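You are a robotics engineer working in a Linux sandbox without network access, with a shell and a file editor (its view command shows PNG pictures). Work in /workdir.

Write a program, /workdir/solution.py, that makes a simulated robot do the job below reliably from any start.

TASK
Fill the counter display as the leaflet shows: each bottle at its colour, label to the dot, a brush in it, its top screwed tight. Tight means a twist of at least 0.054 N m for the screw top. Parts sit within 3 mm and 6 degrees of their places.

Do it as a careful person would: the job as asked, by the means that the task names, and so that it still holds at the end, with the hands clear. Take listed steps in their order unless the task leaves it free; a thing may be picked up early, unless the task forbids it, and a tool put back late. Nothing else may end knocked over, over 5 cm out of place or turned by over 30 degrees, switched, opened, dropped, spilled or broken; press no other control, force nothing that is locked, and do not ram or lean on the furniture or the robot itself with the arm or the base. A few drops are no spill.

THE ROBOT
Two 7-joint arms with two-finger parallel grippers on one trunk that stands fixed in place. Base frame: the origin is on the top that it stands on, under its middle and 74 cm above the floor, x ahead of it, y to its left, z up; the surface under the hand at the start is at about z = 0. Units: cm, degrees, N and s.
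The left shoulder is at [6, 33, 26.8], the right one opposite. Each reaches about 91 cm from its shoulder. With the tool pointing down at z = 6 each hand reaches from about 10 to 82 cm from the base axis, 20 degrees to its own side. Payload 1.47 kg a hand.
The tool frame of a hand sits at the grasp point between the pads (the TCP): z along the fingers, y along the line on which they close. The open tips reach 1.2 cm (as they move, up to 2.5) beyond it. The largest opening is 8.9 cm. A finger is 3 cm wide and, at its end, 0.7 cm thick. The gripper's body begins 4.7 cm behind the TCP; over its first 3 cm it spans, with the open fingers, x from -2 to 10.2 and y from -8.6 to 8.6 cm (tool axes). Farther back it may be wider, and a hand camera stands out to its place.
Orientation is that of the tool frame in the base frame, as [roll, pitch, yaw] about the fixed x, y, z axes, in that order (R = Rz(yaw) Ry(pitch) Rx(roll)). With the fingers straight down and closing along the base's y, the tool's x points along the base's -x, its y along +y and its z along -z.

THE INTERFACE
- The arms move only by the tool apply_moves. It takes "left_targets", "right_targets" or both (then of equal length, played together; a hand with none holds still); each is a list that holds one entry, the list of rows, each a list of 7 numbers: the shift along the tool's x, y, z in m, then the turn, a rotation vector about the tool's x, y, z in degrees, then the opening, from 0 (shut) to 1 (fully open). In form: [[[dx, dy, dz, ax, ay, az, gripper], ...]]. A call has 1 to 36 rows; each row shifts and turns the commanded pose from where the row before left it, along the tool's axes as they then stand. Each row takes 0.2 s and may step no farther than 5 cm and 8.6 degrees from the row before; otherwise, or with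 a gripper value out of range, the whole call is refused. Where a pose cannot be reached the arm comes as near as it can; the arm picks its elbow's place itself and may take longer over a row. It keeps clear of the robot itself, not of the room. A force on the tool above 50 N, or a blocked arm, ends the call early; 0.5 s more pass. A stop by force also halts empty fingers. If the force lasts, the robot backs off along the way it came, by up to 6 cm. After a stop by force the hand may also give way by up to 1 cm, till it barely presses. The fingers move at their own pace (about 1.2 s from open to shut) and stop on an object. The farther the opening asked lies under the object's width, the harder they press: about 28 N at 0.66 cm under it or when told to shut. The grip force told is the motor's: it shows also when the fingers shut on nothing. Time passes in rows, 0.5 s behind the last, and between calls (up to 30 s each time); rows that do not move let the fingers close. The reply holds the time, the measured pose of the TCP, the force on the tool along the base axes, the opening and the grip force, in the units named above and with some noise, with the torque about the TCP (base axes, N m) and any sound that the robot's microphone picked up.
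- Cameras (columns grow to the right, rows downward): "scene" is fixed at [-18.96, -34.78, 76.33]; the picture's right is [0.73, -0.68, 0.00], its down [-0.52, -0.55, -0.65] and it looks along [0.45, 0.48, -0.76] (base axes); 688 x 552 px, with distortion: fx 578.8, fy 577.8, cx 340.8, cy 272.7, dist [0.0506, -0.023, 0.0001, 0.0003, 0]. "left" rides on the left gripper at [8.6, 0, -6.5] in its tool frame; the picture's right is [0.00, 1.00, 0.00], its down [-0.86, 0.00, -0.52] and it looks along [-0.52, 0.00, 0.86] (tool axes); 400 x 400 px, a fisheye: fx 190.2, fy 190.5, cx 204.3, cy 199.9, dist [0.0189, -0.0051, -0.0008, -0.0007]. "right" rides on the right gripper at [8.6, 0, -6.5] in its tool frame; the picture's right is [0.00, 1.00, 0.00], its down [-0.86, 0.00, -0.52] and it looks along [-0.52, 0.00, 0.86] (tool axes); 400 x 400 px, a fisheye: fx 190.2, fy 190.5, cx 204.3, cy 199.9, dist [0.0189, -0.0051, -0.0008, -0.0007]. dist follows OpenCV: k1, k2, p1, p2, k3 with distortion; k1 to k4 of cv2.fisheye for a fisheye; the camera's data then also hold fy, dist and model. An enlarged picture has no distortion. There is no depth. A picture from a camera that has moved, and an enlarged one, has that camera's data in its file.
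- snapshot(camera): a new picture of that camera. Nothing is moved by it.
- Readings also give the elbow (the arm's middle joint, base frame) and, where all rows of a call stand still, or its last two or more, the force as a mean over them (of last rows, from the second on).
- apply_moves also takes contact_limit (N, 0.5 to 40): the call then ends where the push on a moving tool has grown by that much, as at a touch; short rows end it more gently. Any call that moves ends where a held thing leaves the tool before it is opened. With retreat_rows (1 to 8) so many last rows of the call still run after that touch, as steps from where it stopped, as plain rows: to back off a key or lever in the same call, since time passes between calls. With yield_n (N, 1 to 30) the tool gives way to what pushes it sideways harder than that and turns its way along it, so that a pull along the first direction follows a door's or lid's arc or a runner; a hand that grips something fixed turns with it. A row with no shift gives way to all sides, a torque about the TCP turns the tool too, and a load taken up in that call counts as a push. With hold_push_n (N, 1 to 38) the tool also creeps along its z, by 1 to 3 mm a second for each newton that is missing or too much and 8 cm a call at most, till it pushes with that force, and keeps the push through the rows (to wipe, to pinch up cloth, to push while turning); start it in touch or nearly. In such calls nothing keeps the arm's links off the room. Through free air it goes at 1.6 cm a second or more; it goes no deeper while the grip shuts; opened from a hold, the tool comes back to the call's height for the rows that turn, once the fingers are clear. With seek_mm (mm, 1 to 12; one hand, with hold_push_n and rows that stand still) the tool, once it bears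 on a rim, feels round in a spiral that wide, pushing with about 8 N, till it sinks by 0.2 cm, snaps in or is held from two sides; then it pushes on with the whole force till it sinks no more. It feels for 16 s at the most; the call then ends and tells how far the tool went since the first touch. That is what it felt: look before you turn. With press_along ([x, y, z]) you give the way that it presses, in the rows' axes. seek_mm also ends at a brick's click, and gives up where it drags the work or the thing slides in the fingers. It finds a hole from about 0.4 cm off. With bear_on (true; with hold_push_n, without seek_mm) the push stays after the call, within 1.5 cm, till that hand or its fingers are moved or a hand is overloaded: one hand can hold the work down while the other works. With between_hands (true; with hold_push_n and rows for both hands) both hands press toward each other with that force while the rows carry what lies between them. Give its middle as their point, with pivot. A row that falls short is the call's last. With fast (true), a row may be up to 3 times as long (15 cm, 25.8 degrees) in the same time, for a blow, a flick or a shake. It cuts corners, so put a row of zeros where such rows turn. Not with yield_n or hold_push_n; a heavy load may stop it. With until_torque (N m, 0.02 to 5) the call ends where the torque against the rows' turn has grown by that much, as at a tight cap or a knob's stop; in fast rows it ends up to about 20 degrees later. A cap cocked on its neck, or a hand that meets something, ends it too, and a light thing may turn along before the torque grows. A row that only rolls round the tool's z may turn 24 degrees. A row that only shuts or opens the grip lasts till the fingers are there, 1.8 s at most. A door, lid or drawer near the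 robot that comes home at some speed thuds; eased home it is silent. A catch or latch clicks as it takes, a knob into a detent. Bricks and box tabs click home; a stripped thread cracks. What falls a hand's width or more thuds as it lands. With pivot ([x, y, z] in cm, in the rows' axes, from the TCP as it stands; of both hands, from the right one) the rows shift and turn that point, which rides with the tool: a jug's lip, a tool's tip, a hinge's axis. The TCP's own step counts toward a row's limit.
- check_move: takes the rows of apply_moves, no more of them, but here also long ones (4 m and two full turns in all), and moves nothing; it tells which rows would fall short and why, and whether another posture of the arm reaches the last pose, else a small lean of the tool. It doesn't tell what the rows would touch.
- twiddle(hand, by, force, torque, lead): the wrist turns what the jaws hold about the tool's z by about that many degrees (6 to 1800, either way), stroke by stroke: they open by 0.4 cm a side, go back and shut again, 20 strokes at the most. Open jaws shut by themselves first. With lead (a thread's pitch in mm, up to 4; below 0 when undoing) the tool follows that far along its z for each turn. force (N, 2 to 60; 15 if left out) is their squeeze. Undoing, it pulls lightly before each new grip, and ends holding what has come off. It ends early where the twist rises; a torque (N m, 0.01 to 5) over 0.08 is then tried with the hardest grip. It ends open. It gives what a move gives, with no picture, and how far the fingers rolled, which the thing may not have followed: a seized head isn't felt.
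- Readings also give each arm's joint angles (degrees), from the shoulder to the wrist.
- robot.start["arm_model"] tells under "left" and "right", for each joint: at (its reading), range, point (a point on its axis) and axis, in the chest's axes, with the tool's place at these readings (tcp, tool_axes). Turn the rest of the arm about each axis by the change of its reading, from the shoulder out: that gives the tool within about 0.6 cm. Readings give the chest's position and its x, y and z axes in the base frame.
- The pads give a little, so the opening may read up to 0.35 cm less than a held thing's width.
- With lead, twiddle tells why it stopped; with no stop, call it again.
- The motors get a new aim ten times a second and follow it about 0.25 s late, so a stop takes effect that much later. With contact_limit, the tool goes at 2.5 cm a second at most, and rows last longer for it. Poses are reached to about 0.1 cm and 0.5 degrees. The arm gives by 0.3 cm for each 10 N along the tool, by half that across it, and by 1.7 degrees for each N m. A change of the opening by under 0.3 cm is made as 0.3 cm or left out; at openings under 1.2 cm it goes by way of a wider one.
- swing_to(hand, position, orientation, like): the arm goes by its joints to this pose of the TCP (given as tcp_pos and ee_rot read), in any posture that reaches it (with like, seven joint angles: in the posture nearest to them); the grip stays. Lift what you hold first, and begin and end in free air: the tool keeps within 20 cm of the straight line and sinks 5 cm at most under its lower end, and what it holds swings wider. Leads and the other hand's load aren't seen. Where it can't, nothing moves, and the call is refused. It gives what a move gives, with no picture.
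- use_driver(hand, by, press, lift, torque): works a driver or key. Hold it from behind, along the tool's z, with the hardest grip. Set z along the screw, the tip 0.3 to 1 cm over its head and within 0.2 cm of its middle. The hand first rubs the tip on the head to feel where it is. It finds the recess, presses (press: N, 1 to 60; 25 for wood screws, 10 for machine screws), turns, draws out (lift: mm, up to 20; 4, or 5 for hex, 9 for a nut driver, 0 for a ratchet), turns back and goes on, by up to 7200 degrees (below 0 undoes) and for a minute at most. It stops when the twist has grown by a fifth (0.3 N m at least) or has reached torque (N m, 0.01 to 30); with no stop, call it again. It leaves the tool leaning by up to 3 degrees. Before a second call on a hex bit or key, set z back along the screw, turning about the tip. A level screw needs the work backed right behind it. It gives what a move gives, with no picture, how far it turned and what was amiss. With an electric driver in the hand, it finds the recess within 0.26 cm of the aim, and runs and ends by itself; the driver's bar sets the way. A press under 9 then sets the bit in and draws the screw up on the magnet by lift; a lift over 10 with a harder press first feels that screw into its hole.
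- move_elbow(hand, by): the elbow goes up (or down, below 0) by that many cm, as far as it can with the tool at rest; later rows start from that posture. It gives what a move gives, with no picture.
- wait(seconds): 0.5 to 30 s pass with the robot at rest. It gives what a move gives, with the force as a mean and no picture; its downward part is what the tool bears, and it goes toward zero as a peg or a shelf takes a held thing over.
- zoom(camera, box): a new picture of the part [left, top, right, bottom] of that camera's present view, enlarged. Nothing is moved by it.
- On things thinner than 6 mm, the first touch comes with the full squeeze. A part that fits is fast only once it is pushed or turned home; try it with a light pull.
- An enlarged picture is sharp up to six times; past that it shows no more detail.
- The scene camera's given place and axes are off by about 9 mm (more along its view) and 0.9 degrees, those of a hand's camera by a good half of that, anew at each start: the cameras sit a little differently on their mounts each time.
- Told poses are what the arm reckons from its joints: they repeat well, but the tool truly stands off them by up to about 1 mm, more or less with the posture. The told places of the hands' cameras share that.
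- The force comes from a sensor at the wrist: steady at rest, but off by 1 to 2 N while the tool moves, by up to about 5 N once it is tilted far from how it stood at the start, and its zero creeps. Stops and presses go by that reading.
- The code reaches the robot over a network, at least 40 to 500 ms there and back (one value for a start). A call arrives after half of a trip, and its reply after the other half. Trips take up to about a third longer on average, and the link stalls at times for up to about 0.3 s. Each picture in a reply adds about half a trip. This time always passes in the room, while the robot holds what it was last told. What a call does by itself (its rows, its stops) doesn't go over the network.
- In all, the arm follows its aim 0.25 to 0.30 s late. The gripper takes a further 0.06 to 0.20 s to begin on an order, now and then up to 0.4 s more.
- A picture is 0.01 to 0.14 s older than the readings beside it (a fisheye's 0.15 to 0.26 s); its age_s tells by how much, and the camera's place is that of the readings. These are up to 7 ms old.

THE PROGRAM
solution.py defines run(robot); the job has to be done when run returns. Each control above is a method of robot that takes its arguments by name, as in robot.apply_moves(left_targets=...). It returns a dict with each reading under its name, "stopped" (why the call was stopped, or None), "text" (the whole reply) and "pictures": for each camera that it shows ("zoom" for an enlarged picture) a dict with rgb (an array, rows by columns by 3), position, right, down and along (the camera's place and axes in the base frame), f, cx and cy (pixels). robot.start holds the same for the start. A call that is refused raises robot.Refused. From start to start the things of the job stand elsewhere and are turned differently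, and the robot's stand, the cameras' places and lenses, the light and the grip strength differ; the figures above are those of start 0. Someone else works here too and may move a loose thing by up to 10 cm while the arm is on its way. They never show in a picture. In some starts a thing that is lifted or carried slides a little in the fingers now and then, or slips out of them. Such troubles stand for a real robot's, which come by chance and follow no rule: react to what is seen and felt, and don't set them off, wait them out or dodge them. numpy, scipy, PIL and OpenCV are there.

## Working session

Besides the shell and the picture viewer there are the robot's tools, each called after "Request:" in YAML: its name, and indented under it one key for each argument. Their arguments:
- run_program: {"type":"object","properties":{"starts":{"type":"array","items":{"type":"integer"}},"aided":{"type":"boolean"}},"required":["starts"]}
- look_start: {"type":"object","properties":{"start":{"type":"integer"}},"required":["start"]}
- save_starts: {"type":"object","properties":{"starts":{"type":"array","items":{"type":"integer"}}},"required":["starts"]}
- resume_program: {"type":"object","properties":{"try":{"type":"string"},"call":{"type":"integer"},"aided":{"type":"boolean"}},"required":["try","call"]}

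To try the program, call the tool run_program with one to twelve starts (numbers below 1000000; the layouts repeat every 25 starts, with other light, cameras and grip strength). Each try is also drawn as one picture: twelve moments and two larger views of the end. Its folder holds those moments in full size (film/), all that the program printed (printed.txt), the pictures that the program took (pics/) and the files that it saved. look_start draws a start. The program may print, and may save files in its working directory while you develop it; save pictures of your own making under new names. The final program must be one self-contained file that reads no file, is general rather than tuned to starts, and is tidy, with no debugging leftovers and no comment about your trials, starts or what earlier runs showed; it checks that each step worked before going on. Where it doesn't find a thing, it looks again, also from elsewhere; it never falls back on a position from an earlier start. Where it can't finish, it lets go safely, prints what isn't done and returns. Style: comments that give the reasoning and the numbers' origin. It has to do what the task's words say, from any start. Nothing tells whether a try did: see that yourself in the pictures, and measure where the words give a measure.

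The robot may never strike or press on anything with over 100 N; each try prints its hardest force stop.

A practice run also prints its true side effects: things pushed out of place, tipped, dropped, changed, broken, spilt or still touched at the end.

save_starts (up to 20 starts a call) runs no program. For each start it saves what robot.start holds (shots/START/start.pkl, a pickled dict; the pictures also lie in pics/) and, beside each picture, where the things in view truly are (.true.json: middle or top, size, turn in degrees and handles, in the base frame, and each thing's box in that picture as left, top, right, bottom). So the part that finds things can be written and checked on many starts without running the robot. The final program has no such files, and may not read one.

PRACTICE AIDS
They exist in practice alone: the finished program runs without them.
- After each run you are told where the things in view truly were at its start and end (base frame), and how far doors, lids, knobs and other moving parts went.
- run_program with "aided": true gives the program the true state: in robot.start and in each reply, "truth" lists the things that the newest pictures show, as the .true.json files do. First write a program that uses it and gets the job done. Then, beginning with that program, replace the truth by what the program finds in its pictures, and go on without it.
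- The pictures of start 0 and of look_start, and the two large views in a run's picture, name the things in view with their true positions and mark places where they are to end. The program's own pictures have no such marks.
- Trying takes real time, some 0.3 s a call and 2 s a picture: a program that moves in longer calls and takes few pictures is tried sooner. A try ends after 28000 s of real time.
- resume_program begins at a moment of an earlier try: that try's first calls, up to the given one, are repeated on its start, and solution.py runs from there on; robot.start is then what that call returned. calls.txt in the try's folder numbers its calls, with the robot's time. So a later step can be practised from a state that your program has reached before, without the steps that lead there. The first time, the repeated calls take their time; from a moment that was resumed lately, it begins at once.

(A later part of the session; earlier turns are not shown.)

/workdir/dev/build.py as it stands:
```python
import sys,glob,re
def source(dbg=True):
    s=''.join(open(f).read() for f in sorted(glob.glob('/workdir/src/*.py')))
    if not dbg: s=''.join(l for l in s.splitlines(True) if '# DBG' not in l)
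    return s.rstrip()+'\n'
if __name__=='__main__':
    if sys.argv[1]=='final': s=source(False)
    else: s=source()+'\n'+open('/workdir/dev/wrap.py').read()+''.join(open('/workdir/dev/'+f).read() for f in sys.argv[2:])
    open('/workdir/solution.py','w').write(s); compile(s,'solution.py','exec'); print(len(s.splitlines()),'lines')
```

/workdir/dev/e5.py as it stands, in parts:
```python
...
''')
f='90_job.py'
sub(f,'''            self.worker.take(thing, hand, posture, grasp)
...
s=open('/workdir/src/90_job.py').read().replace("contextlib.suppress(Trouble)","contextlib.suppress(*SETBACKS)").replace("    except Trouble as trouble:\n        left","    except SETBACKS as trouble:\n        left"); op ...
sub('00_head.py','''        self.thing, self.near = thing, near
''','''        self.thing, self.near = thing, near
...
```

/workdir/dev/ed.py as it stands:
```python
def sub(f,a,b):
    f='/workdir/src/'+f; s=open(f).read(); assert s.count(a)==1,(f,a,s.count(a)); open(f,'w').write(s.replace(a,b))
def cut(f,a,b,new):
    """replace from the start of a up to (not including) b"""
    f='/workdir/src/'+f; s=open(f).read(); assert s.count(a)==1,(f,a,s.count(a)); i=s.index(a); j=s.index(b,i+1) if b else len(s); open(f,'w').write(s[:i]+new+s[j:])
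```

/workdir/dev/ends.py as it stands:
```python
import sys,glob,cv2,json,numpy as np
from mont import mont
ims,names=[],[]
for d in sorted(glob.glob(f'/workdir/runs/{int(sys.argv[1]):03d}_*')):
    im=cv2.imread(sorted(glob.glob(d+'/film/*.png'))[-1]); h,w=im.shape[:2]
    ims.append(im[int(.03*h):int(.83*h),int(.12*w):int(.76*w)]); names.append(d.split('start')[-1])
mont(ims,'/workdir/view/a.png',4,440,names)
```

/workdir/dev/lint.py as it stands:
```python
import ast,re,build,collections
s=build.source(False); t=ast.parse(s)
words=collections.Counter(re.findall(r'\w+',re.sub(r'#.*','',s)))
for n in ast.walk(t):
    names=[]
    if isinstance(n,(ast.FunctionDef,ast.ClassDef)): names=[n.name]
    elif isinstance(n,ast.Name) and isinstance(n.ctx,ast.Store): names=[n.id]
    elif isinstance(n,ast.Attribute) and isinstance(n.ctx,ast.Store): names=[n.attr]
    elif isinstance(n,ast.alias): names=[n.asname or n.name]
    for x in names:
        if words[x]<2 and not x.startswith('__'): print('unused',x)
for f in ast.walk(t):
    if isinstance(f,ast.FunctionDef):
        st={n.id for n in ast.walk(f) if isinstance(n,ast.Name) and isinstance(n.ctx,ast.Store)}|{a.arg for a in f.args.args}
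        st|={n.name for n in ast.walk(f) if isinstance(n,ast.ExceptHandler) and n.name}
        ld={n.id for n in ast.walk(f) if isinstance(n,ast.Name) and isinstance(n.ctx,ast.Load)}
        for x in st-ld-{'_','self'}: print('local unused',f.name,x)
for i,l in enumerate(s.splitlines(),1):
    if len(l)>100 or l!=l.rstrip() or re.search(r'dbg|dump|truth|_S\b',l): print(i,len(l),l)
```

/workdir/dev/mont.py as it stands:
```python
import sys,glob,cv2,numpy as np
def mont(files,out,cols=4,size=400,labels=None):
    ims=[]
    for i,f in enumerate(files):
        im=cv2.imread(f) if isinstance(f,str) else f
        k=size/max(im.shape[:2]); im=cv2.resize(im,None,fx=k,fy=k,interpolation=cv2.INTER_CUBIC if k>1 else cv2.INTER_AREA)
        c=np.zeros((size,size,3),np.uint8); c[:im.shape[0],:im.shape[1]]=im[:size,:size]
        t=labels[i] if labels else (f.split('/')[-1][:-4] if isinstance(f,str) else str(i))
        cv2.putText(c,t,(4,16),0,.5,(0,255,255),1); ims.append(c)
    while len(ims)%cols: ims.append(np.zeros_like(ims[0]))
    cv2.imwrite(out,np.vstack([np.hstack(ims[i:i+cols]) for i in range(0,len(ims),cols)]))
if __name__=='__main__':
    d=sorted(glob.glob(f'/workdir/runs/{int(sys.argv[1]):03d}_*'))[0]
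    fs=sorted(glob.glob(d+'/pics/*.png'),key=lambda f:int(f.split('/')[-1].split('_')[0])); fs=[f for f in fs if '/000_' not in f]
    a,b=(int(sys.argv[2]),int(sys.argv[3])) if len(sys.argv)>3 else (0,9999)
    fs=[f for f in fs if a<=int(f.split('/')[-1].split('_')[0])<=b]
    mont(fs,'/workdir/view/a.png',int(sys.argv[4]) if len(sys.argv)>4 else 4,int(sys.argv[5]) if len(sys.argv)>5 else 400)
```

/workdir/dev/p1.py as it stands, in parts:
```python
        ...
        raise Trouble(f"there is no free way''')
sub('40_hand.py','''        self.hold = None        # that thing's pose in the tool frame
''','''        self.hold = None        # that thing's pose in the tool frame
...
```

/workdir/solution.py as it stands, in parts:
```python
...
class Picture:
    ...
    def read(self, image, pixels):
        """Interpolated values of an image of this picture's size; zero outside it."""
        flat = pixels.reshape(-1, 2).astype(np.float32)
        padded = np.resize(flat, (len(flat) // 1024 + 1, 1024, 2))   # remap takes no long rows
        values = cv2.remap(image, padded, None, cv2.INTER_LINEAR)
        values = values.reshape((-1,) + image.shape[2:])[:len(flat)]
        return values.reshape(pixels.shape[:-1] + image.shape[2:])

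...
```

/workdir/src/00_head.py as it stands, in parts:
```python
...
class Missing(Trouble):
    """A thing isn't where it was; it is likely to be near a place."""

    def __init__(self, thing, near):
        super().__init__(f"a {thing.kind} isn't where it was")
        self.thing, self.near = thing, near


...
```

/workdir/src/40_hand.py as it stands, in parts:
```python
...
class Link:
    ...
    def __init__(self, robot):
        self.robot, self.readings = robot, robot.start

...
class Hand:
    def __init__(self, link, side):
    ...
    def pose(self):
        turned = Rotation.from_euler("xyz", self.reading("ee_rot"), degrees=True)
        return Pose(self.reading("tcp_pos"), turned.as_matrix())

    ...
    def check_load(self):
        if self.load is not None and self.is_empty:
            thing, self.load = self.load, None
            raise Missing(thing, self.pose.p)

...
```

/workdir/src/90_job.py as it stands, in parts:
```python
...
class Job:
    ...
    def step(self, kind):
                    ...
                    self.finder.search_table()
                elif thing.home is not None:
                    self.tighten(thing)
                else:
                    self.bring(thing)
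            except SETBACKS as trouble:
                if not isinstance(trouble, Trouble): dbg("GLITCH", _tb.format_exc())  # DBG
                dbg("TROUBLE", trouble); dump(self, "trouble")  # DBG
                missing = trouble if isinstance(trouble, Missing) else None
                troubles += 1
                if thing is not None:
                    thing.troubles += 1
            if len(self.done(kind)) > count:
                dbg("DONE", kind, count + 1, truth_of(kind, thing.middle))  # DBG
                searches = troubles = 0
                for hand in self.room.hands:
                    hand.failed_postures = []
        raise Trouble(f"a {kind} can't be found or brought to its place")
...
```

```bash
cd /workdir/dev; cat > e1.py <<'EOF'
from ed import *
sub('00_head.py','''    def __init__(self, thing, near):
        super().__init__(f"a {thing.kind} isn't where it was")''','''    def __init__(self, thing, near, why="isn't where it was"):
        super().__init__(f"a {thing.kind} {why}")''')
sub('40_hand.py','''            raise Missing(thing, self.pose.p)''','''            raise Missing(thing, self.pose.p, "has slipped out of the fingers")''')
sub('90_job.py','''                missing = trouble if isinstance(trouble, Missing) else None
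''','''                print(f"Planning anew, as {trouble}.")
                missing = trouble if isinstance(trouble, Missing) else None
''')
EOF
python3 e1.py; python3 build.py final; python3 lint.py; diff final_073.py ../solution.py; cp -r ../src ../src_bak16; cp ../solution.py final_074.py; grep -n "open(\|pickle\|np.load\|imread\|imwrite\|sleep" ../solution.py
```

```text
3127 lines
unused run
34,35c34,35
<     def __init__(self, thing, near):
<         super().__init__(f"a {thing.kind} isn't where it was")
---
>     def __init__(self, thing, near, why="isn't where it was"):
>         super().__init__(f"a {thing.kind} {why}")
737c737
<             raise Missing(thing, self.pose.p)
---
>             raise Missing(thing, self.pose.p, "has slipped out of the fingers")
3083a3084
>                 print(f"Planning anew, as {trouble}.")
```

Request:
run_program:
  starts: [700,701,702,703,704,705,706,707,708,709,710,711]

```text
start 700: the program ran to its end; ended at 1669 s after 964 calls; force stops 0; side effects: none; picture: runs/074_start700/film.png
truly, at the start (base frame, cm): counter display middle [27.3, 20.8, 1.1], turned -135.0 degrees; square bottle middle [25.1, 67.1, 2.5], turned -108.0 degrees; bottle brush insert middle [19.5, -2.2, 3.4], turned -57.0 degrees; square bottle middle [0.5, -14.2, 2.5], turned -24.0 degrees; bottle brush insert middle [21.4, -5.2, 3.4], turned -57.0 degrees; square bottle middle [38.0, 52.0, 2.5], turned -110.0 degrees; bottle brush insert middle [23.3, -8.1, 3.4], turned -57.0 degrees; square bottle middle [11.9, 56.5, 2.5], turned -119.0 degrees; bottle brush insert middle [22.9, -0.1, 3.4], turned -57.0 degrees; square bottle middle [43.8, 57.1, 2.5], turned 94.0 degrees; bottle brush insert middle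 [24.7, -3.0, 3.4], turned -57.0 degrees; square bottle middle [17.6, -14.8, 2.5], turned -111.0 degrees; bottle brush insert middle [26.6, -6.0, 3.4], turned -57.0 degrees; header card middle [37.8, -7.3, 6.1], turned -87.0 degrees; screw top middle [13.1, 43.3, 1.7], turned -76.0 degrees; screw top middle [21.2, 50.8, 1.0], turned 136.0 degrees
truly, at the end (base frame, cm): counter display middle [27.3, 20.8, 1.1], turned -135.0 degrees; square bottle middle [36.2, 29.6, 3.7], turned -135.0 degrees; square bottle middle [32.6, 26.0, 3.7], turned -135.0 degrees; square bottle middle [29.1, 22.5, 3.7], turned -135.0 degrees; square bottle middle [25.5, 19.0, 3.7], turned -134.0 degrees; square bottle middle [21.9, 15.5, 3.7], turned -135.0 degrees; square bottle middle [18.4, 12.0, 3.7], turned -135.0 degrees; header card middle [30.3, 17.8, 6.3], turned -136.0 degrees; screw top middle [25.5, 19.0, 6.7], turned -145.0 degrees; screw top middle [18.4, 12.0, 6.7], turned -94.0 degrees; screw top middle [36.2, 29.6, 6.7], turned 113.0 degrees; screw top middle [29.1, 22.5, 6.7], turned -77.0 degrees; screw top middle [32.6, 26.0, 6.7], turned -82.0 degrees; screw top middle [21.9, 15.5, 6.7], turned -85.0 degrees
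Planning anew, as a bottle has slipped out of the fingers.
Planning anew, as a bottle isn't where it was.
The display is filled.

start 701: the program ran to its end; ended at 1886 s after 968 calls; force stops 0; side effects: none; picture: runs/074_start701/film.png
truly, at the start (base frame, cm): counter display middle [21.3, -11.2, 1.1], turned -87.0 degrees; square bottle middle [19.5, 35.4, 2.5], turned 161.0 degrees; bottle brush insert middle [22.4, -32.7, 3.4], turned -112.0 degrees; square bottle middle [6.2, -50.0, 2.5], turned -22.0 degrees; bottle brush insert middle [21.1, -35.9, 3.4], turned -112.0 degrees; square bottle middle [42.1, 22.1, 2.5], turned -44.0 degrees; bottle brush insert middle [19.7, -39.1, 3.4], turned -112.0 degrees; square bottle middle [32.2, 10.1, 2.5], turned -79.0 degrees; bottle brush insert middle [26.1, -34.2, 3.4], turned -112.0 degrees; square bottle middle [24.3, 26.1, 2.5], turned 70.0 degrees; bottle brush insert middle [24.8, -37.4, 3.4], turned -112.0 degrees; square bottle middle [13.9, -47.9, 2.5], turned -60.0 degrees; bottle brush insert middle [23.4, -40.7, 3.4], turned -112.0 degrees; header card middle [34.8, -30.8, 6.1], turned -87.0 degrees; screw top middle [12.1, 17.4, 1.0], turned 133.0 degrees; screw top middle [18.9, 12.2, 1.0], turned 81.0 degrees
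truly, at the end (base frame, cm): counter display middle [21.3, -11.2, 1.1], turned -87.0 degrees; square bottle middle [20.7, 1.3, 3.7], turned -86.0 degrees; square bottle middle [21.0, -3.7, 3.7], turned -87.0 degrees; square bottle middle [21.2, -8.7, 3.7], turned -87.0 degrees; square bottle middle [21.4, -13.7, 3.7], turned -86.0 degrees; square bottle middle [21.7, -18.7, 3.7], turned -87.0 degrees; square bottle middle [21.9, -23.7, 3.7], turned -86.0 degrees; header card middle [25.5, -11.0, 6.3], turned -88.0 degrees; screw top middle [21.2, -8.7, 6.7], turned -165.0 degrees; screw top middle [21.7, -18.7, 6.7], turned -57.0 degrees; screw top middle [21.0, -3.7, 6.7], turned 80.0 degrees; screw top middle [21.9, -23.7, 6.7], turned -152.0 degrees; screw top middle [21.4, -13.7, 6.7], turned -50.0 degrees; screw top middle [20.7, 1.3, 6.7], turned 70.0 degrees
The display is filled.

start 702: the program ran to its end; ended at 1626 s after 970 calls; force stops 0; side effects: none; picture: runs/074_start702/film.png
truly, at the start (base frame, cm): counter display middle [24.6, -21.0, 1.1], turned -89.0 degrees; square bottle middle [15.9, 20.7, 2.5], turned 162.0 degrees; bottle brush insert middle [14.4, -43.1, 3.4], turned -76.0 degrees; square bottle middle [7.1, -52.6, 2.5], turned -124.0 degrees; bottle brush insert middle [15.2, -46.5, 3.4], turned -76.0 degrees; square bottle middle [26.2, 15.1, 2.5], turned -7.0 degrees; bottle brush insert middle [16.0, -49.9, 3.4], turned -76.0 degrees; square bottle middle [11.6, 2.9, 2.5], turned -1.0 degrees; bottle brush insert middle [18.2, -42.1, 3.4], turned -76.0 degrees; square bottle middle [38.6, 12.0, 2.5], turned -97.0 degrees; bottle brush insert middle [19.1, -45.5, 3.4], turned -76.0 degrees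; square bottle middle [27.5, -63.3, 2.5], turned -164.0 degrees; bottle brush insert middle [19.9, -48.9, 3.4], turned -76.0 degrees; header card middle [37.1, -44.3, 6.1], turned -86.0 degrees; screw top middle [19.5, 6.4, 1.0], turned 143.0 degrees; screw top middle [29.0, -0.7, 1.0], turned -50.0 degrees
truly, at the end (base frame, cm): counter display middle [24.6, -21.0, 1.1], turned -89.0 degrees; square bottle middle [24.5, -8.5, 3.7], turned -89.0 degrees; bottle brush insert middle [24.5, -13.6, 4.5], turned 68.0 degrees; square bottle middle [24.5, -13.6, 3.7], turned -89.0 degrees; bottle brush insert middle [24.6, -23.5, 4.5], turned 67.0 degrees; square bottle middle [24.5, -18.6, 3.7], turned -89.0 degrees; bottle brush insert middle [24.7, -33.5, 4.5], turned -23.0 degrees; square bottle middle [24.6, -23.5, 3.7], turned -89.0 degrees; bottle brush insert middle [24.4, -8.6, 4.5], turned 73.0 degrees; square bottle middle [24.6, -28.6, 3.7], turned -89.0 degrees; bottle brush insert middle [24.6, -18.6, 4.5], turned 65.0 degrees; square bottle middle [24.7, -33.6, 3.7], turned -89.0 degrees; bottle brush insert middle [24.7, -28.6, 4.5], turned 5.0 degrees; header card middle [28.8, -21.0, 6.3], turned -90.0 degrees; screw top middle [24.5, -18.6, 6.7], turned 94.0 degrees; screw top middle [24.6, -23.5, 6.7], turned -86.0 degrees
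The display is filled.

start 703: the program ran to its end; ended at 2208 s after 1052 calls; force stops 0; side effects: none; picture: runs/074_start703/film.png
truly, at the start (base frame, cm): counter display middle [23.5, -21.4, 1.1], turned 91.0 degrees; square bottle middle [6.8, 11.8, 2.5], turned -62.0 degrees; bottle brush insert middle [20.5, -41.5, 3.4], turned -90.0 degrees; square bottle middle [10.8, -45.5, 2.5], turned 82.0 degrees; bottle brush insert middle [20.5, -45.0, 3.4], turned -90.0 degrees; square bottle middle [38.3, -1.0, 2.5], turned 34.0 degrees; bottle brush insert middle [20.5, -48.5, 3.4], turned -90.0 degrees; square bottle middle [13.7, 15.0, 2.5], turned 54.0 degrees; bottle brush insert middle [24.5, -41.5, 3.4], turned -90.0 degrees; square bottle middle [27.5, 20.1, 2.5], turned 130.0 degrees; bottle brush insert middle [24.5, -45.0, 3.4], turned -90.0 degrees; square bottle middle [19.5, -62.5, 2.5], turned 165.0 degrees; bottle brush insert middle [24.5, -48.5, 3.4], turned -90.0 degrees; header card middle [36.0, -43.9, 6.1], turned -83.0 degrees; screw top middle [30.9, 4.1, 1.0], turned -94.0 degrees; screw top middle [10.5, -1.7, 1.7], turned -117.0 degrees
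truly, at the end (base frame, cm): counter display middle [23.5, -21.4, 1.1], turned 91.0 degrees; square bottle middle [23.7, -33.9, 3.7], turned 91.0 degrees; bottle brush insert middle [23.6, -28.9, 4.5], turned -57.0 degrees; square bottle middle [23.6, -28.9, 3.7], turned 91.0 degrees; bottle brush insert middle [23.4, -18.9, 4.5], turned -59.0 degrees; square bottle middle [23.6, -23.9, 3.7], turned 92.0 degrees; square bottle middle [23.5, -18.9, 3.7], turned 91.0 degrees; bottle brush insert middle [23.3, -8.9, 4.5], turned -29.0 degrees; square bottle middle [23.4, -13.9, 3.7], turned 92.0 degrees; bottle brush insert middle [23.6, -23.9, 4.5], turned -54.0 degrees; square bottle middle [23.3, -8.9, 3.7], turned 91.0 degrees; bottle brush insert middle [23.4, -13.9, 4.5], turned 1.0 degrees; header card middle [19.3, -21.5, 6.3], turned 91.0 degrees; screw top middle [23.5, -18.9, 6.7], turned 65.0 degrees; screw top middle [23.6, -23.9, 6.7], turned 9.0 degrees; screw top middle [23.7, -33.9, 6.7], turned 53.0 degrees
Planning anew, as a brush isn't where it was.
Planning anew, as a top isn't where it was.
The display is filled.

start 704: the program ran to its end; ended at 1682 s after 985 calls; force stops 0; side effects: none; picture: runs/074_start704/film.png
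truly, at the start (base frame, cm): counter display middle [18.8, -1.0, 1.1], turned -101.0 degrees; square bottle middle [22.9, 37.4, 2.5], turned -25.0 degrees; bottle brush insert middle [18.5, -23.7, 3.4], turned -80.0 degrees; square bottle middle [12.1, -42.5, 2.5], turned -11.0 degrees; bottle brush insert middle [19.1, -27.1, 3.4], turned -80.0 degrees; square bottle middle [39.6, 20.1, 2.5], turned 2.0 degrees; bottle brush insert middle [19.7, -30.6, 3.4], turned -80.0 degrees; bottle brush insert middle [22.4, -23.0, 3.4], turned -80.0 degrees; square bottle middle [30.5, 41.6, 2.5], turned -14.0 degrees; bottle brush insert middle [23.0, -26.4, 3.4], turned -80.0 degrees; square bottle middle [31.4, -38.4, 2.5], turned -168.0 degrees; bottle brush insert middle [23.6, -29.9, 3.4], turned -80.0 degrees; header card middle [38.7, -17.8, 6.1], turned -102.0 degrees; screw top middle [21.2, 20.9, 1.7], turned -104.0 degrees; screw top middle [14.8, 23.1, 1.7], turned -96.0 degrees; screw top middle [32.8, 22.8, 1.7], turned -71.0 degrees
truly, at the end (base frame, cm): counter display middle [18.9, -1.0, 1.1], turned -101.0 degrees; square bottle middle [21.2, 11.3, 3.7], turned -101.0 degrees; bottle brush insert middle [20.3, 6.4, 4.5], turned -3.0 degrees; square bottle middle [20.3, 6.4, 3.7], turned -100.0 degrees; bottle brush insert middle [18.4, -3.4, 4.5], turned -7.0 degrees; square bottle middle [19.3, 1.5, 3.7], turned -100.0 degrees; bottle brush insert middle [16.5, -13.3, 4.5], turned -40.0 degrees; square bottle middle [18.4, -3.4, 3.7], turned -100.0 degrees; bottle brush insert middle [21.2, 11.2, 4.5], turned -7.0 degrees; square bottle middle [17.5, -8.4, 3.7], turned -100.0 degrees; bottle brush insert middle [19.3, 1.5, 4.5], turned -7.0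 degrees; square bottle middle [16.5, -13.3, 3.7], turned -100.0 degrees; bottle brush insert middle [17.4, -8.4, 4.5], turned -7.0 degrees; header card middle [23.0, -1.7, 6.3], turned -101.0 degrees; screw top middle [20.3, 6.4, 6.7], turned -53.0 degrees; screw top middle [19.3, 1.5, 6.7], turned -157.0 degrees
The display is filled.

start 705: the program ran to its end; ended at 1959 s after 1138 calls; force stops 0; side effects: none; picture: runs/074_start705/film.png
truly, at the start (base frame, cm): counter display middle [16.5, 16.2, 1.1], turned 19.0 degrees; square bottle middle [4.3, 49.5, 2.5], turned 76.0 degrees; bottle brush insert middle [16.4, -7.6, 3.4], turned -96.0 degrees; square bottle middle [-5.0, -9.9, 2.5], turned 55.0 degrees; bottle brush insert middle [16.0, -11.1, 3.4], turned -96.0 degrees; square bottle middle [21.1, 48.4, 2.5], turned 54.0 degrees; bottle brush insert middle [15.6, -14.6, 3.4], turned -96.0 degrees; square bottle middle [4.5, 42.6, 2.5], turned -80.0 degrees; bottle brush insert middle [20.4, -8.0, 3.4], turned -96.0 degrees; square bottle middle [27.0, 56.4, 2.5], turned -173.0 degrees; bottle brush insert middle [20.0, -11.5, 3.4], turned -96.0 degrees; square bottle middle [16.1, -28.7, 2.5], turned -150.0 degrees; bottle brush insert middle [19.6, -15.0, 3.4], turned -96.0 degrees; header card middle [30.5, -11.5, 6.1], turned -71.0 degrees; screw top middle [18.1, 39.5, 1.7], turned -109.0 degrees; screw top middle [-1.9, 40.6, 1.0], turned 9.0 degrees
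truly, at the end (base frame, cm): counter display middle [16.6, 16.2, 1.1], turned 19.0 degrees; square bottle middle [4.8, 12.0, 3.7], turned 20.0 degrees; square bottle middle [9.5, 13.7, 3.7], turned 20.0 degrees; square bottle middle [14.2, 15.3, 3.7], turned 20.0 degrees; square bottle middle [18.9, 17.0, 3.7], turned 20.0 degrees; square bottle middle [23.6, 18.6, 3.7], turned 20.0 degrees; square bottle middle [28.4, 20.3, 3.7], turned 20.0 degrees; header card middle [15.2, 20.2, 6.3], turned 19.0 degrees; screw top middle [14.2, 15.3, 6.7], turned 158.0 degrees; screw top middle [18.9, 17.0, 6.7], turned 68.0 degrees; screw top middle [4.8, 12.0, 6.7], turned 157.0 degrees; screw top middle [28.4, 20.3, 6.7], turned 86.0 degrees; screw top middle [9.5, 13.7, 6.7], turned -44.0 degrees; screw top middle [23.6, 18.6, 6.7], turned -73.0 degrees
Planning anew, as a bottle has slipped out of the fingers.
Planning anew, as a bottle isn't where it was.
The display is filled.

start 706: the program ran to its end; ended at 1850 s after 1012 calls; force stops 0; side effects: none; picture: runs/074_start706/film.png
truly, at the start (base frame, cm): counter display middle [15.8, -8.5, 1.1], turned -90.0 degrees; square bottle middle [36.6, 23.6, 2.5], turned 53.0 degrees; bottle brush insert middle [20.8, -28.9, 3.4], turned -95.0 degrees; square bottle middle [14.2, -44.9, 2.5], turned 100.0 degrees; bottle brush insert middle [20.5, -32.4, 3.4], turned -95.0 degrees; square bottle middle [29.6, 16.1, 2.5], turned -104.0 degrees; bottle brush insert middle [20.2, -35.9, 3.4], turned -95.0 degrees; bottle brush insert middle [24.8, -29.3, 3.4], turned -95.0 degrees; square bottle middle [29.0, 29.3, 2.5], turned 63.0 degrees; bottle brush insert middle [24.5, -32.8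, 3.4], turned -95.0 degrees; square bottle middle [31.6, -42.4, 2.5], turned -114.0 degrees; bottle brush insert middle [24.1, -36.3, 3.4], turned -95.0 degrees; header card middle [35.0, -26.1, 6.1], turned -84.0 degrees; screw top middle [9.4, 13.0, 1.0], turned -80.0 degrees; screw top middle [6.1, 6.3, 1.7], turned -122.0 degrees; screw top middle [13.8, 13.0, 1.7], turned -109.0 degrees
truly, at the end (base frame, cm): counter display middle [15.8, -8.5, 1.1], turned -90.0 degrees; square bottle middle [15.9, 4.0, 3.7], turned -90.0 degrees; square bottle middle [15.9, -1.0, 3.7], turned -90.0 degrees; square bottle middle [15.8, -6.0, 3.7], turned -90.0 degrees; square bottle middle [15.8, -11.0, 3.7], turned -89.0 degrees; square bottle middle [15.7, -16.0, 3.7], turned -89.0 degrees; square bottle middle [15.7, -21.0, 3.7], turned -90.0 degrees; header card middle [20.0, -8.6, 6.3], turned -90.0 degrees; screw top middle [15.8, -6.0, 6.7], turned -18.0 degrees; screw top middle [15.9, 4.0, 6.7], turned -59.0 degrees; screw top middle [15.9, -1.0, 6.7], turned -101.0 degrees; screw top middle [15.7, -16.0, 6.7], turned -27.0 degrees; screw top middle [15.8, -11.0, 6.7], turned -174.0 degrees; screw top middle [15.7, -21.0, 6.7], turned -21.0 degrees
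Planning anew, as the card doesn't go down into the slot.
The display is filled.

start 707: the program ran to its end; ended at 2210 s after 1092 calls; force stops 0; side effects: none; picture: runs/074_start707/film.png
truly, at the start (base frame, cm): counter display middle [19.1, 8.2, 1.1], turned -88.0 degrees; bottle brush insert middle [19.7, -15.1, 3.4], turned -95.0 degrees; bottle brush insert middle [19.4, -18.6, 3.4], turned -95.0 degrees; square bottle middle [44.4, 36.7, 2.5], turned 7.0 degrees; bottle brush insert middle [19.1, -22.1, 3.4], turned -95.0 degrees; square bottle middle [19.6, 47.6, 2.5], turned -100.0 degrees; bottle brush insert middle [23.7, -15.4, 3.4], turned -95.0 degrees; square bottle middle [26.6, 55.6, 2.5], turned -54.0 degrees; bottle brush insert middle [23.4, -18.9, 3.4], turned -95.0 degrees; square bottle middle [26.9, -33.1, 2.5], turned -34.0 degrees; bottle brush insert middle [23.1, -22.4, 3.4], turned -95.0 degrees; header card middle [32.2, -12.1, 6.1], turned -87.0 degrees; screw top middle [28.3, 24.6, 1.7], turned -72.0 degrees; screw top middle [17.1, 31.0, 1.0], turned 82.0 degrees; screw top middle [37.4, 22.6, 1.7], turned -90.0 degrees; screw top middle [27.3, 36.7, 1.0], turned -37.0 degrees
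truly, at the end (base frame, cm): counter display middle [19.1, 8.2, 1.1], turned -88.0 degrees; square bottle middle [18.8, 20.7, 3.7], turned -88.0 degrees; square bottle middle [18.9, 15.7, 3.7], turned -88.0 degrees; bottle brush insert middle [19.0, 10.7, 4.5], turned -61.0 degrees; square bottle middle [19.0, 10.7, 3.7], turned -88.0 degrees; bottle brush insert middle [19.3, 0.6, 4.5], turned -1.0 degrees; square bottle middle [19.1, 5.7, 3.7], turned -89.0 degrees; square bottle middle [19.3, 0.7, 3.7], turned -88.0 degrees; bottle brush insert middle [19.1, 5.7, 4.5], turned -93.0 degrees; square bottle middle [19.4, -4.3, 3.7], turned -87.0 degrees; bottle brush insert middle [19.4, -4.3, 4.5], turned -65.0 degrees; header card middle [23.3, 8.3, 6.3], turned -88.0 degrees; screw top middle [18.8, 20.7, 6.7], turned 27.0 degrees; screw top middle [18.9, 15.7, 6.7], turned -101.0 degrees; screw top middle [19.0, 10.7, 6.7], turned -137.0 degrees; screw top middle [19.3, 0.7, 6.7], turned -94.0 degrees
Planning anew, as a bottle isn't where it was.
Planning anew, as a top isn't where it was.
The display is filled.

start 708: the program ran to its end; ended at 1733 s after 1023 calls; force stops 0; side effects: none; picture: runs/074_start708/film.png
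truly, at the start (base frame, cm): counter display middle [25.1, 10.1, 1.1], turned -150.0 degrees; square bottle middle [16.0, 46.9, 2.5], turned 136.0 degrees; bottle brush insert middle [18.2, -16.7, 3.4], turned -58.0 degrees; square bottle middle [19.2, -38.6, 2.5], turned 120.0 degrees; bottle brush insert middle [20.1, -19.7, 3.4], turned -58.0 degrees; square bottle middle [39.6, 43.2, 2.5], turned -95.0 degrees; bottle brush insert middle [21.9, -22.6, 3.4], turned -58.0 degrees; square bottle middle [25.7, 45.0, 2.5], turned 58.0 degrees; bottle brush insert middle [21.7, -14.6, 3.4], turned -58.0 degrees; square bottle middle [34.7, 54.7, 2.5], turned 66.0 degrees; bottle brush insert middle [23.5, -17.5, 3.4], turned -58.0 degrees; square bottle middle [28.8, -29.7, 2.5], turned 146.0 degrees; bottle brush insert middle [25.3, -20.5, 3.4], turned -58.0 degrees; header card middle [37.0, -13.8, 6.1], turned -95.0 degrees; screw top middle [16.7, 37.4, 1.0], turned -14.0 degrees; screw top middle [4.1, 19.4, 1.0], turned 73.0 degrees
truly, at the end (base frame, cm): counter display middle [25.1, 10.1, 1.1], turned -150.0 degrees; square bottle middle [35.9, 16.4, 3.7], turned -149.0 degrees; square bottle middle [31.6, 13.8, 3.7], turned -149.0 degrees; square bottle middle [27.3, 11.3, 3.7], turned -149.0 degrees; bottle brush insert middle [14.3, 3.8, 4.5], turned -56.0 degrees; square bottle middle [23.0, 8.8, 3.7], turned -149.0 degrees; square bottle middle [18.6, 6.3, 3.7], turned -149.0 degrees; square bottle middle [14.3, 3.8, 3.7], turned -149.0 degrees; header card middle [27.3, 6.4, 6.3], turned -150.0 degrees; screw top middle [18.6, 6.3, 6.7], turned -43.0 degrees; screw top middle [35.9, 16.4, 6.7], turned -48.0 degrees; screw top middle [27.3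, 11.3, 6.7], turned -24.0 degrees; screw top middle [23.0, 8.8, 6.7], turned -46.0 degrees; screw top middle [31.6, 13.8, 6.7], turned -99.0 degrees; screw top middle [14.3, 3.8, 6.7], turned -66.0 degrees
The display is filled.

start 709: the program ran to its end; ended at 1894 s after 1087 calls; force stops 0; side effects: none; picture: runs/074_start709/film.png
truly, at the start (base frame, cm): counter display middle [26.6, 13.7, 1.1], turned -175.0 degrees; square bottle middle [8.9, 47.4, 2.5], turned -142.0 degrees; bottle brush insert middle [17.9, -3.4, 3.4], turned -98.0 degrees; square bottle middle [8.8, -16.9, 2.5], turned 126.0 degrees; bottle brush insert middle [17.4, -6.9, 3.4], turned -98.0 degrees; square bottle middle [26.7, 54.5, 2.5], turned 155.0 degrees; bottle brush insert middle [17.0, -10.3, 3.4], turned -98.0 degrees; square bottle middle [16.1, 43.0, 2.5], turned -147.0 degrees; bottle brush insert middle [21.9, -4.0, 3.4], turned -98.0 degrees; square bottle middle [37.5, 58.7, 2.5], turned -118.0 degrees; bottle brush insert middle [21.4, -7.4, 3.4], turned -98.0 degrees; square bottle middle [29.0, -23.4, 2.5], turned -4.0 degrees; bottle brush insert middle [20.9, -10.9, 3.4], turned -98.0 degrees; header card middle [37.7, -7.7, 6.1], turned -109.0 degrees; screw top middle [2.4, 21.8, 1.0], turned -158.0 degrees; screw top middle [34.9, 40.0, 1.0], turned -151.0 degrees
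truly, at the end (base frame, cm): counter display middle [26.6, 13.7, 1.1], turned -176.0 degrees; square bottle middle [39.0, 14.6, 3.7], turned -175.0 degrees; bottle brush insert middle [39.1, 14.6, 4.5], turned -23.0 degrees; square bottle middle [34.0, 14.3, 3.7], turned -175.0 degrees; square bottle middle [29.1, 13.9, 3.7], turned -175.0 degrees; square bottle middle [24.1, 13.5, 3.7], turned -175.0 degrees; bottle brush insert middle [34.0, 14.3, 4.5], turned -53.0 degrees; square bottle middle [19.1, 13.1, 3.7], turned -175.0 degrees; bottle brush insert middle [29.1, 13.9, 4.5], turned -80.0 degrees; square bottle middle [14.1, 12.7, 3.7], turned -175.0 degrees; bottle brush insert middle [19.0, 13.1, 4.5], turned -25.0 degrees; header card middle [26.8, 9.5, 6.3], turned -175.0 degrees; screw top middle [24.1, 13.5, 6.7], turned 176.0 degrees; screw top middle [29.1, 13.9, 6.7], turned -73.0 degrees; screw top middle [39.0, 14.6, 6.7], turned -13.0 degrees; screw top middle [14.1, 12.7, 6.7], turned -175.0 degrees
Planning anew, as a bottle isn't where it was.
The display is filled.

start 710: the program ran to its end; ended at 1887 s after 1072 calls; force stops 0; side effects: none; picture: runs/074_start710/film.png
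truly, at the start (base frame, cm): counter display middle [18.9, 8.9, 1.1], turned -89.0 degrees; square bottle middle [11.8, 47.5, 2.5], turned 19.0 degrees; bottle brush insert middle [18.2, -16.1, 3.4], turned -69.0 degrees; square bottle middle [7.6, -21.1, 2.5], turned -91.0 degrees; bottle brush insert middle [19.5, -19.4, 3.4], turned -69.0 degrees; square bottle middle [36.8, 40.1, 2.5], turned -50.0 degrees; bottle brush insert middle [20.7, -22.7, 3.4], turned -69.0 degrees; square bottle middle [20.2, 39.8, 2.5], turned -147.0 degrees; bottle brush insert middle [21.9, -14.7, 3.4], turned -69.0 degrees; square bottle middle [42.7, 42.1, 2.5], turned 26.0 degrees; bottle brush insert middle [23.2, -17.9, 3.4], turned -69.0 degrees; square bottle middle [19.5, -34.9, 2.5], turned 119.0 degrees; bottle brush insert middle [24.5, -21.2, 3.4], turned -69.0 degrees; header card middle [37.7, -8.8, 6.1], turned -94.0 degrees; screw top middle [4.9, 21.4, 1.0], turned -41.0 degrees; screw top middle [19.1, 32.7, 1.0], turned -149.0 degrees
truly, at the end (base frame, cm): counter display middle [18.9, 9.0, 1.1], turned -89.0 degrees; square bottle middle [18.7, 21.5, 3.7], turned -88.0 degrees; bottle brush insert middle [18.7, 16.4, 4.5], turned -53.0 degrees; square bottle middle [18.7, 16.5, 3.7], turned -88.0 degrees; bottle brush insert middle [19.0, 6.4, 4.5], turned -54.0 degrees; square bottle middle [18.9, 11.5, 3.7], turned -88.0 degrees; bottle brush insert middle [19.2, -3.5, 4.5], turned -26.0 degrees; square bottle middle [19.0, 6.4, 3.7], turned -88.0 degrees; square bottle middle [19.1, 1.5, 3.7], turned -88.0 degrees; square bottle middle [19.2, -3.5, 3.7], turned -88.0 degrees; header card middle [23.2, 9.1, 6.3], turned -89.0 degrees; screw top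 middle [18.9, 11.5, 6.7], turned 108.0 degrees; screw top middle [19.0, 6.4, 6.7], turned -82.0 degrees; screw top middle [18.7, 21.5, 6.7], turned -20.0 degrees; screw top middle [18.7, 16.5, 6.7], turned -146.0 degrees; screw top middle [19.1, 1.5, 6.7], turned -81.0 degrees
Planning anew, as a top isn't where it was.
The display is filled.

start 711: the program ran to its end; ended at 2047 s after 1056 calls; force stops 0; side effects: none; picture: runs/074_start711/film.png
truly, at the start (base frame, cm): counter display middle [20.1, 8.9, 1.1], turned -88.0 degrees; square bottle middle [15.4, 57.4, 2.5], turned -84.0 degrees; bottle brush insert middle [15.2, -13.7, 3.4], turned -81.0 degrees; square bottle middle [9.5, -22.3, 2.5], turned 25.0 degrees; bottle brush insert middle [15.8, -17.2, 3.4], turned -81.0 degrees; square bottle middle [38.9, 33.6, 2.5], turned -96.0 degrees; bottle brush insert middle [16.3, -20.6, 3.4], turned -81.0 degrees; square bottle middle [19.7, 41.3, 2.5], turned 177.0 degrees; bottle brush insert middle [19.1, -13.1, 3.4], turned -81.0 degrees; square bottle middle [33.8, 38.9, 2.5], turned 101.0 degrees; bottle brush insert middle [19.7, -16.5, 3.4], turned -81.0 degrees; square bottle middle [36.7, -37.1, 2.5], turned 7.0 degrees; bottle brush insert middle [20.3, -20.0, 3.4], turned -81.0 degrees; header card middle [36.1, -5.7, 6.1], turned -61.0 degrees; screw top middle [4.1, 19.7, 1.0], turned 106.0 degrees; screw top middle [15.0, 35.0, 1.0], turned 102.0 degrees
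truly, at the end (base frame, cm): counter display middle [20.1, 8.9, 1.1], turned -88.0 degrees; square bottle middle [19.6, 21.4, 3.7], turned -87.0 degrees; bottle brush insert middle [19.8, 16.4, 4.5], turned -56.0 degrees; square bottle middle [19.8, 16.4, 3.7], turned -87.0 degrees; bottle brush insert middle [20.2, 6.3, 4.5], turned -115.0 degrees; square bottle middle [20.0, 11.4, 3.7], turned -87.0 degrees; square bottle middle [20.2, 6.4, 3.7], turned -87.0 degrees; square bottle middle [20.3, 1.4, 3.7], turned -87.0 degrees; square bottle middle [20.5, -3.6, 3.7], turned -87.0 degrees; header card middle [24.3, 9.0, 6.3], turned -88.0 degrees; screw top middle [19.6, 21.4, 6.7], turned -117.0 degrees; screw top middle [20.5, -3.6, 6.7], turned -68.0 degrees; screw top middle [19.8, 16.4, 6.7], turned -21.0 degrees; screw top middle [20.0, 11.4, 6.7], turned -178.0 degrees; screw top middle [20.3, 1.4, 6.7], turned -36.0 degrees; screw top middle [20.2, 6.4, 6.7], turned -93.0 degrees
The display is filled.
```

```bash
cd /workdir; cmp solution.py runs/074_start711/solution.py && echo "solution.py is the tested build"; python3 -c "import ast;ast.parse(open('solution.py').read());print('parses')"; grep -c "DBG\|dbg(\|_S\[" solution.py; grep -n "print(" solution.py; for d in runs/074_*; do echo "${d##*start}: $(tr '\n' ' ' < $d/printed.txt)"; done; cd dev; python3 ends.py 74
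```

```text
solution.py is the tested build
parses
0
3084:                print(f"Planning anew, as {trouble}.")
3122:        print("The display is filled.")
3126:        print(f"Not done: {', '.join(left)}, as {trouble}.")
700: Planning anew, as a bottle has slipped out of the fingers. Planning anew, as a bottle isn't where it was. The display is filled. 
701: The display is filled. 
702: The display is filled. 
703: Planning anew, as a brush isn't where it was. Planning anew, as a top isn't where it was. The display is filled. 
704: The display is filled. 
705: Planning anew, as a bottle has slipped out of the fingers. Planning anew, as a bottle isn't where it was. The display is filled. 
706: Planning anew, as the card doesn't go down into the slot. The display is filled. 
707: Planning anew, as a bottle isn't where it was. Planning anew, as a top isn't where it was. The display is filled. 
708: The display is filled. 
709: Planning anew, as a bottle isn't where it was. The display is filled. 
710: Planning anew, as a top isn't where it was. The display is filled. 
711: The display is filled. 
```

View /workdir/view/a.png

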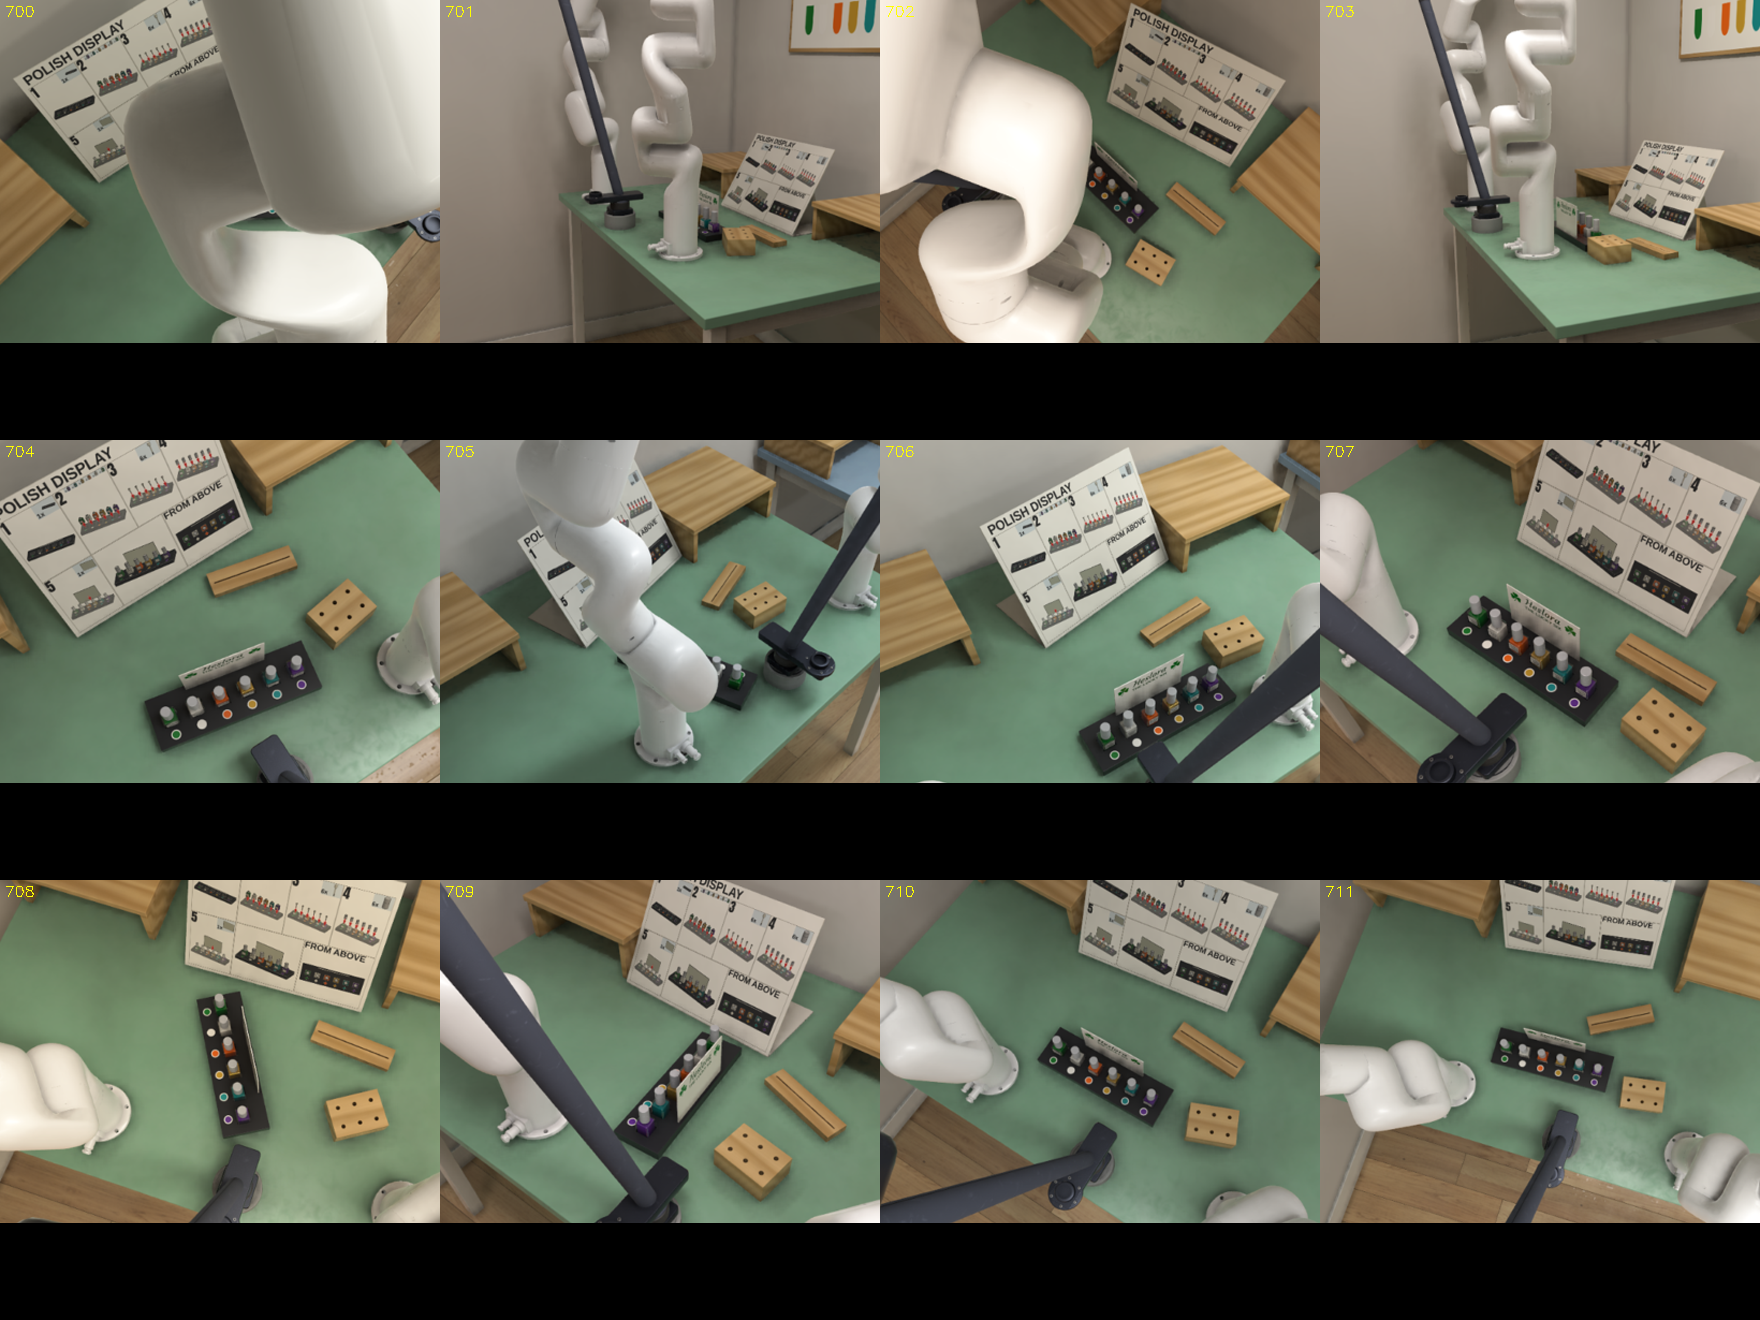

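```bash
cd /workdir && cmp solution.py dev/final_074.py && echo identical && python3 -c "import ast;ast.parse(open('solution.py').read());print('parses')" && wc -l solution.py && grep -nE "open\(|truth|pickle|imwrite|imread" solution.py | head
```

```text
identical
parses
3127 solution.py
```

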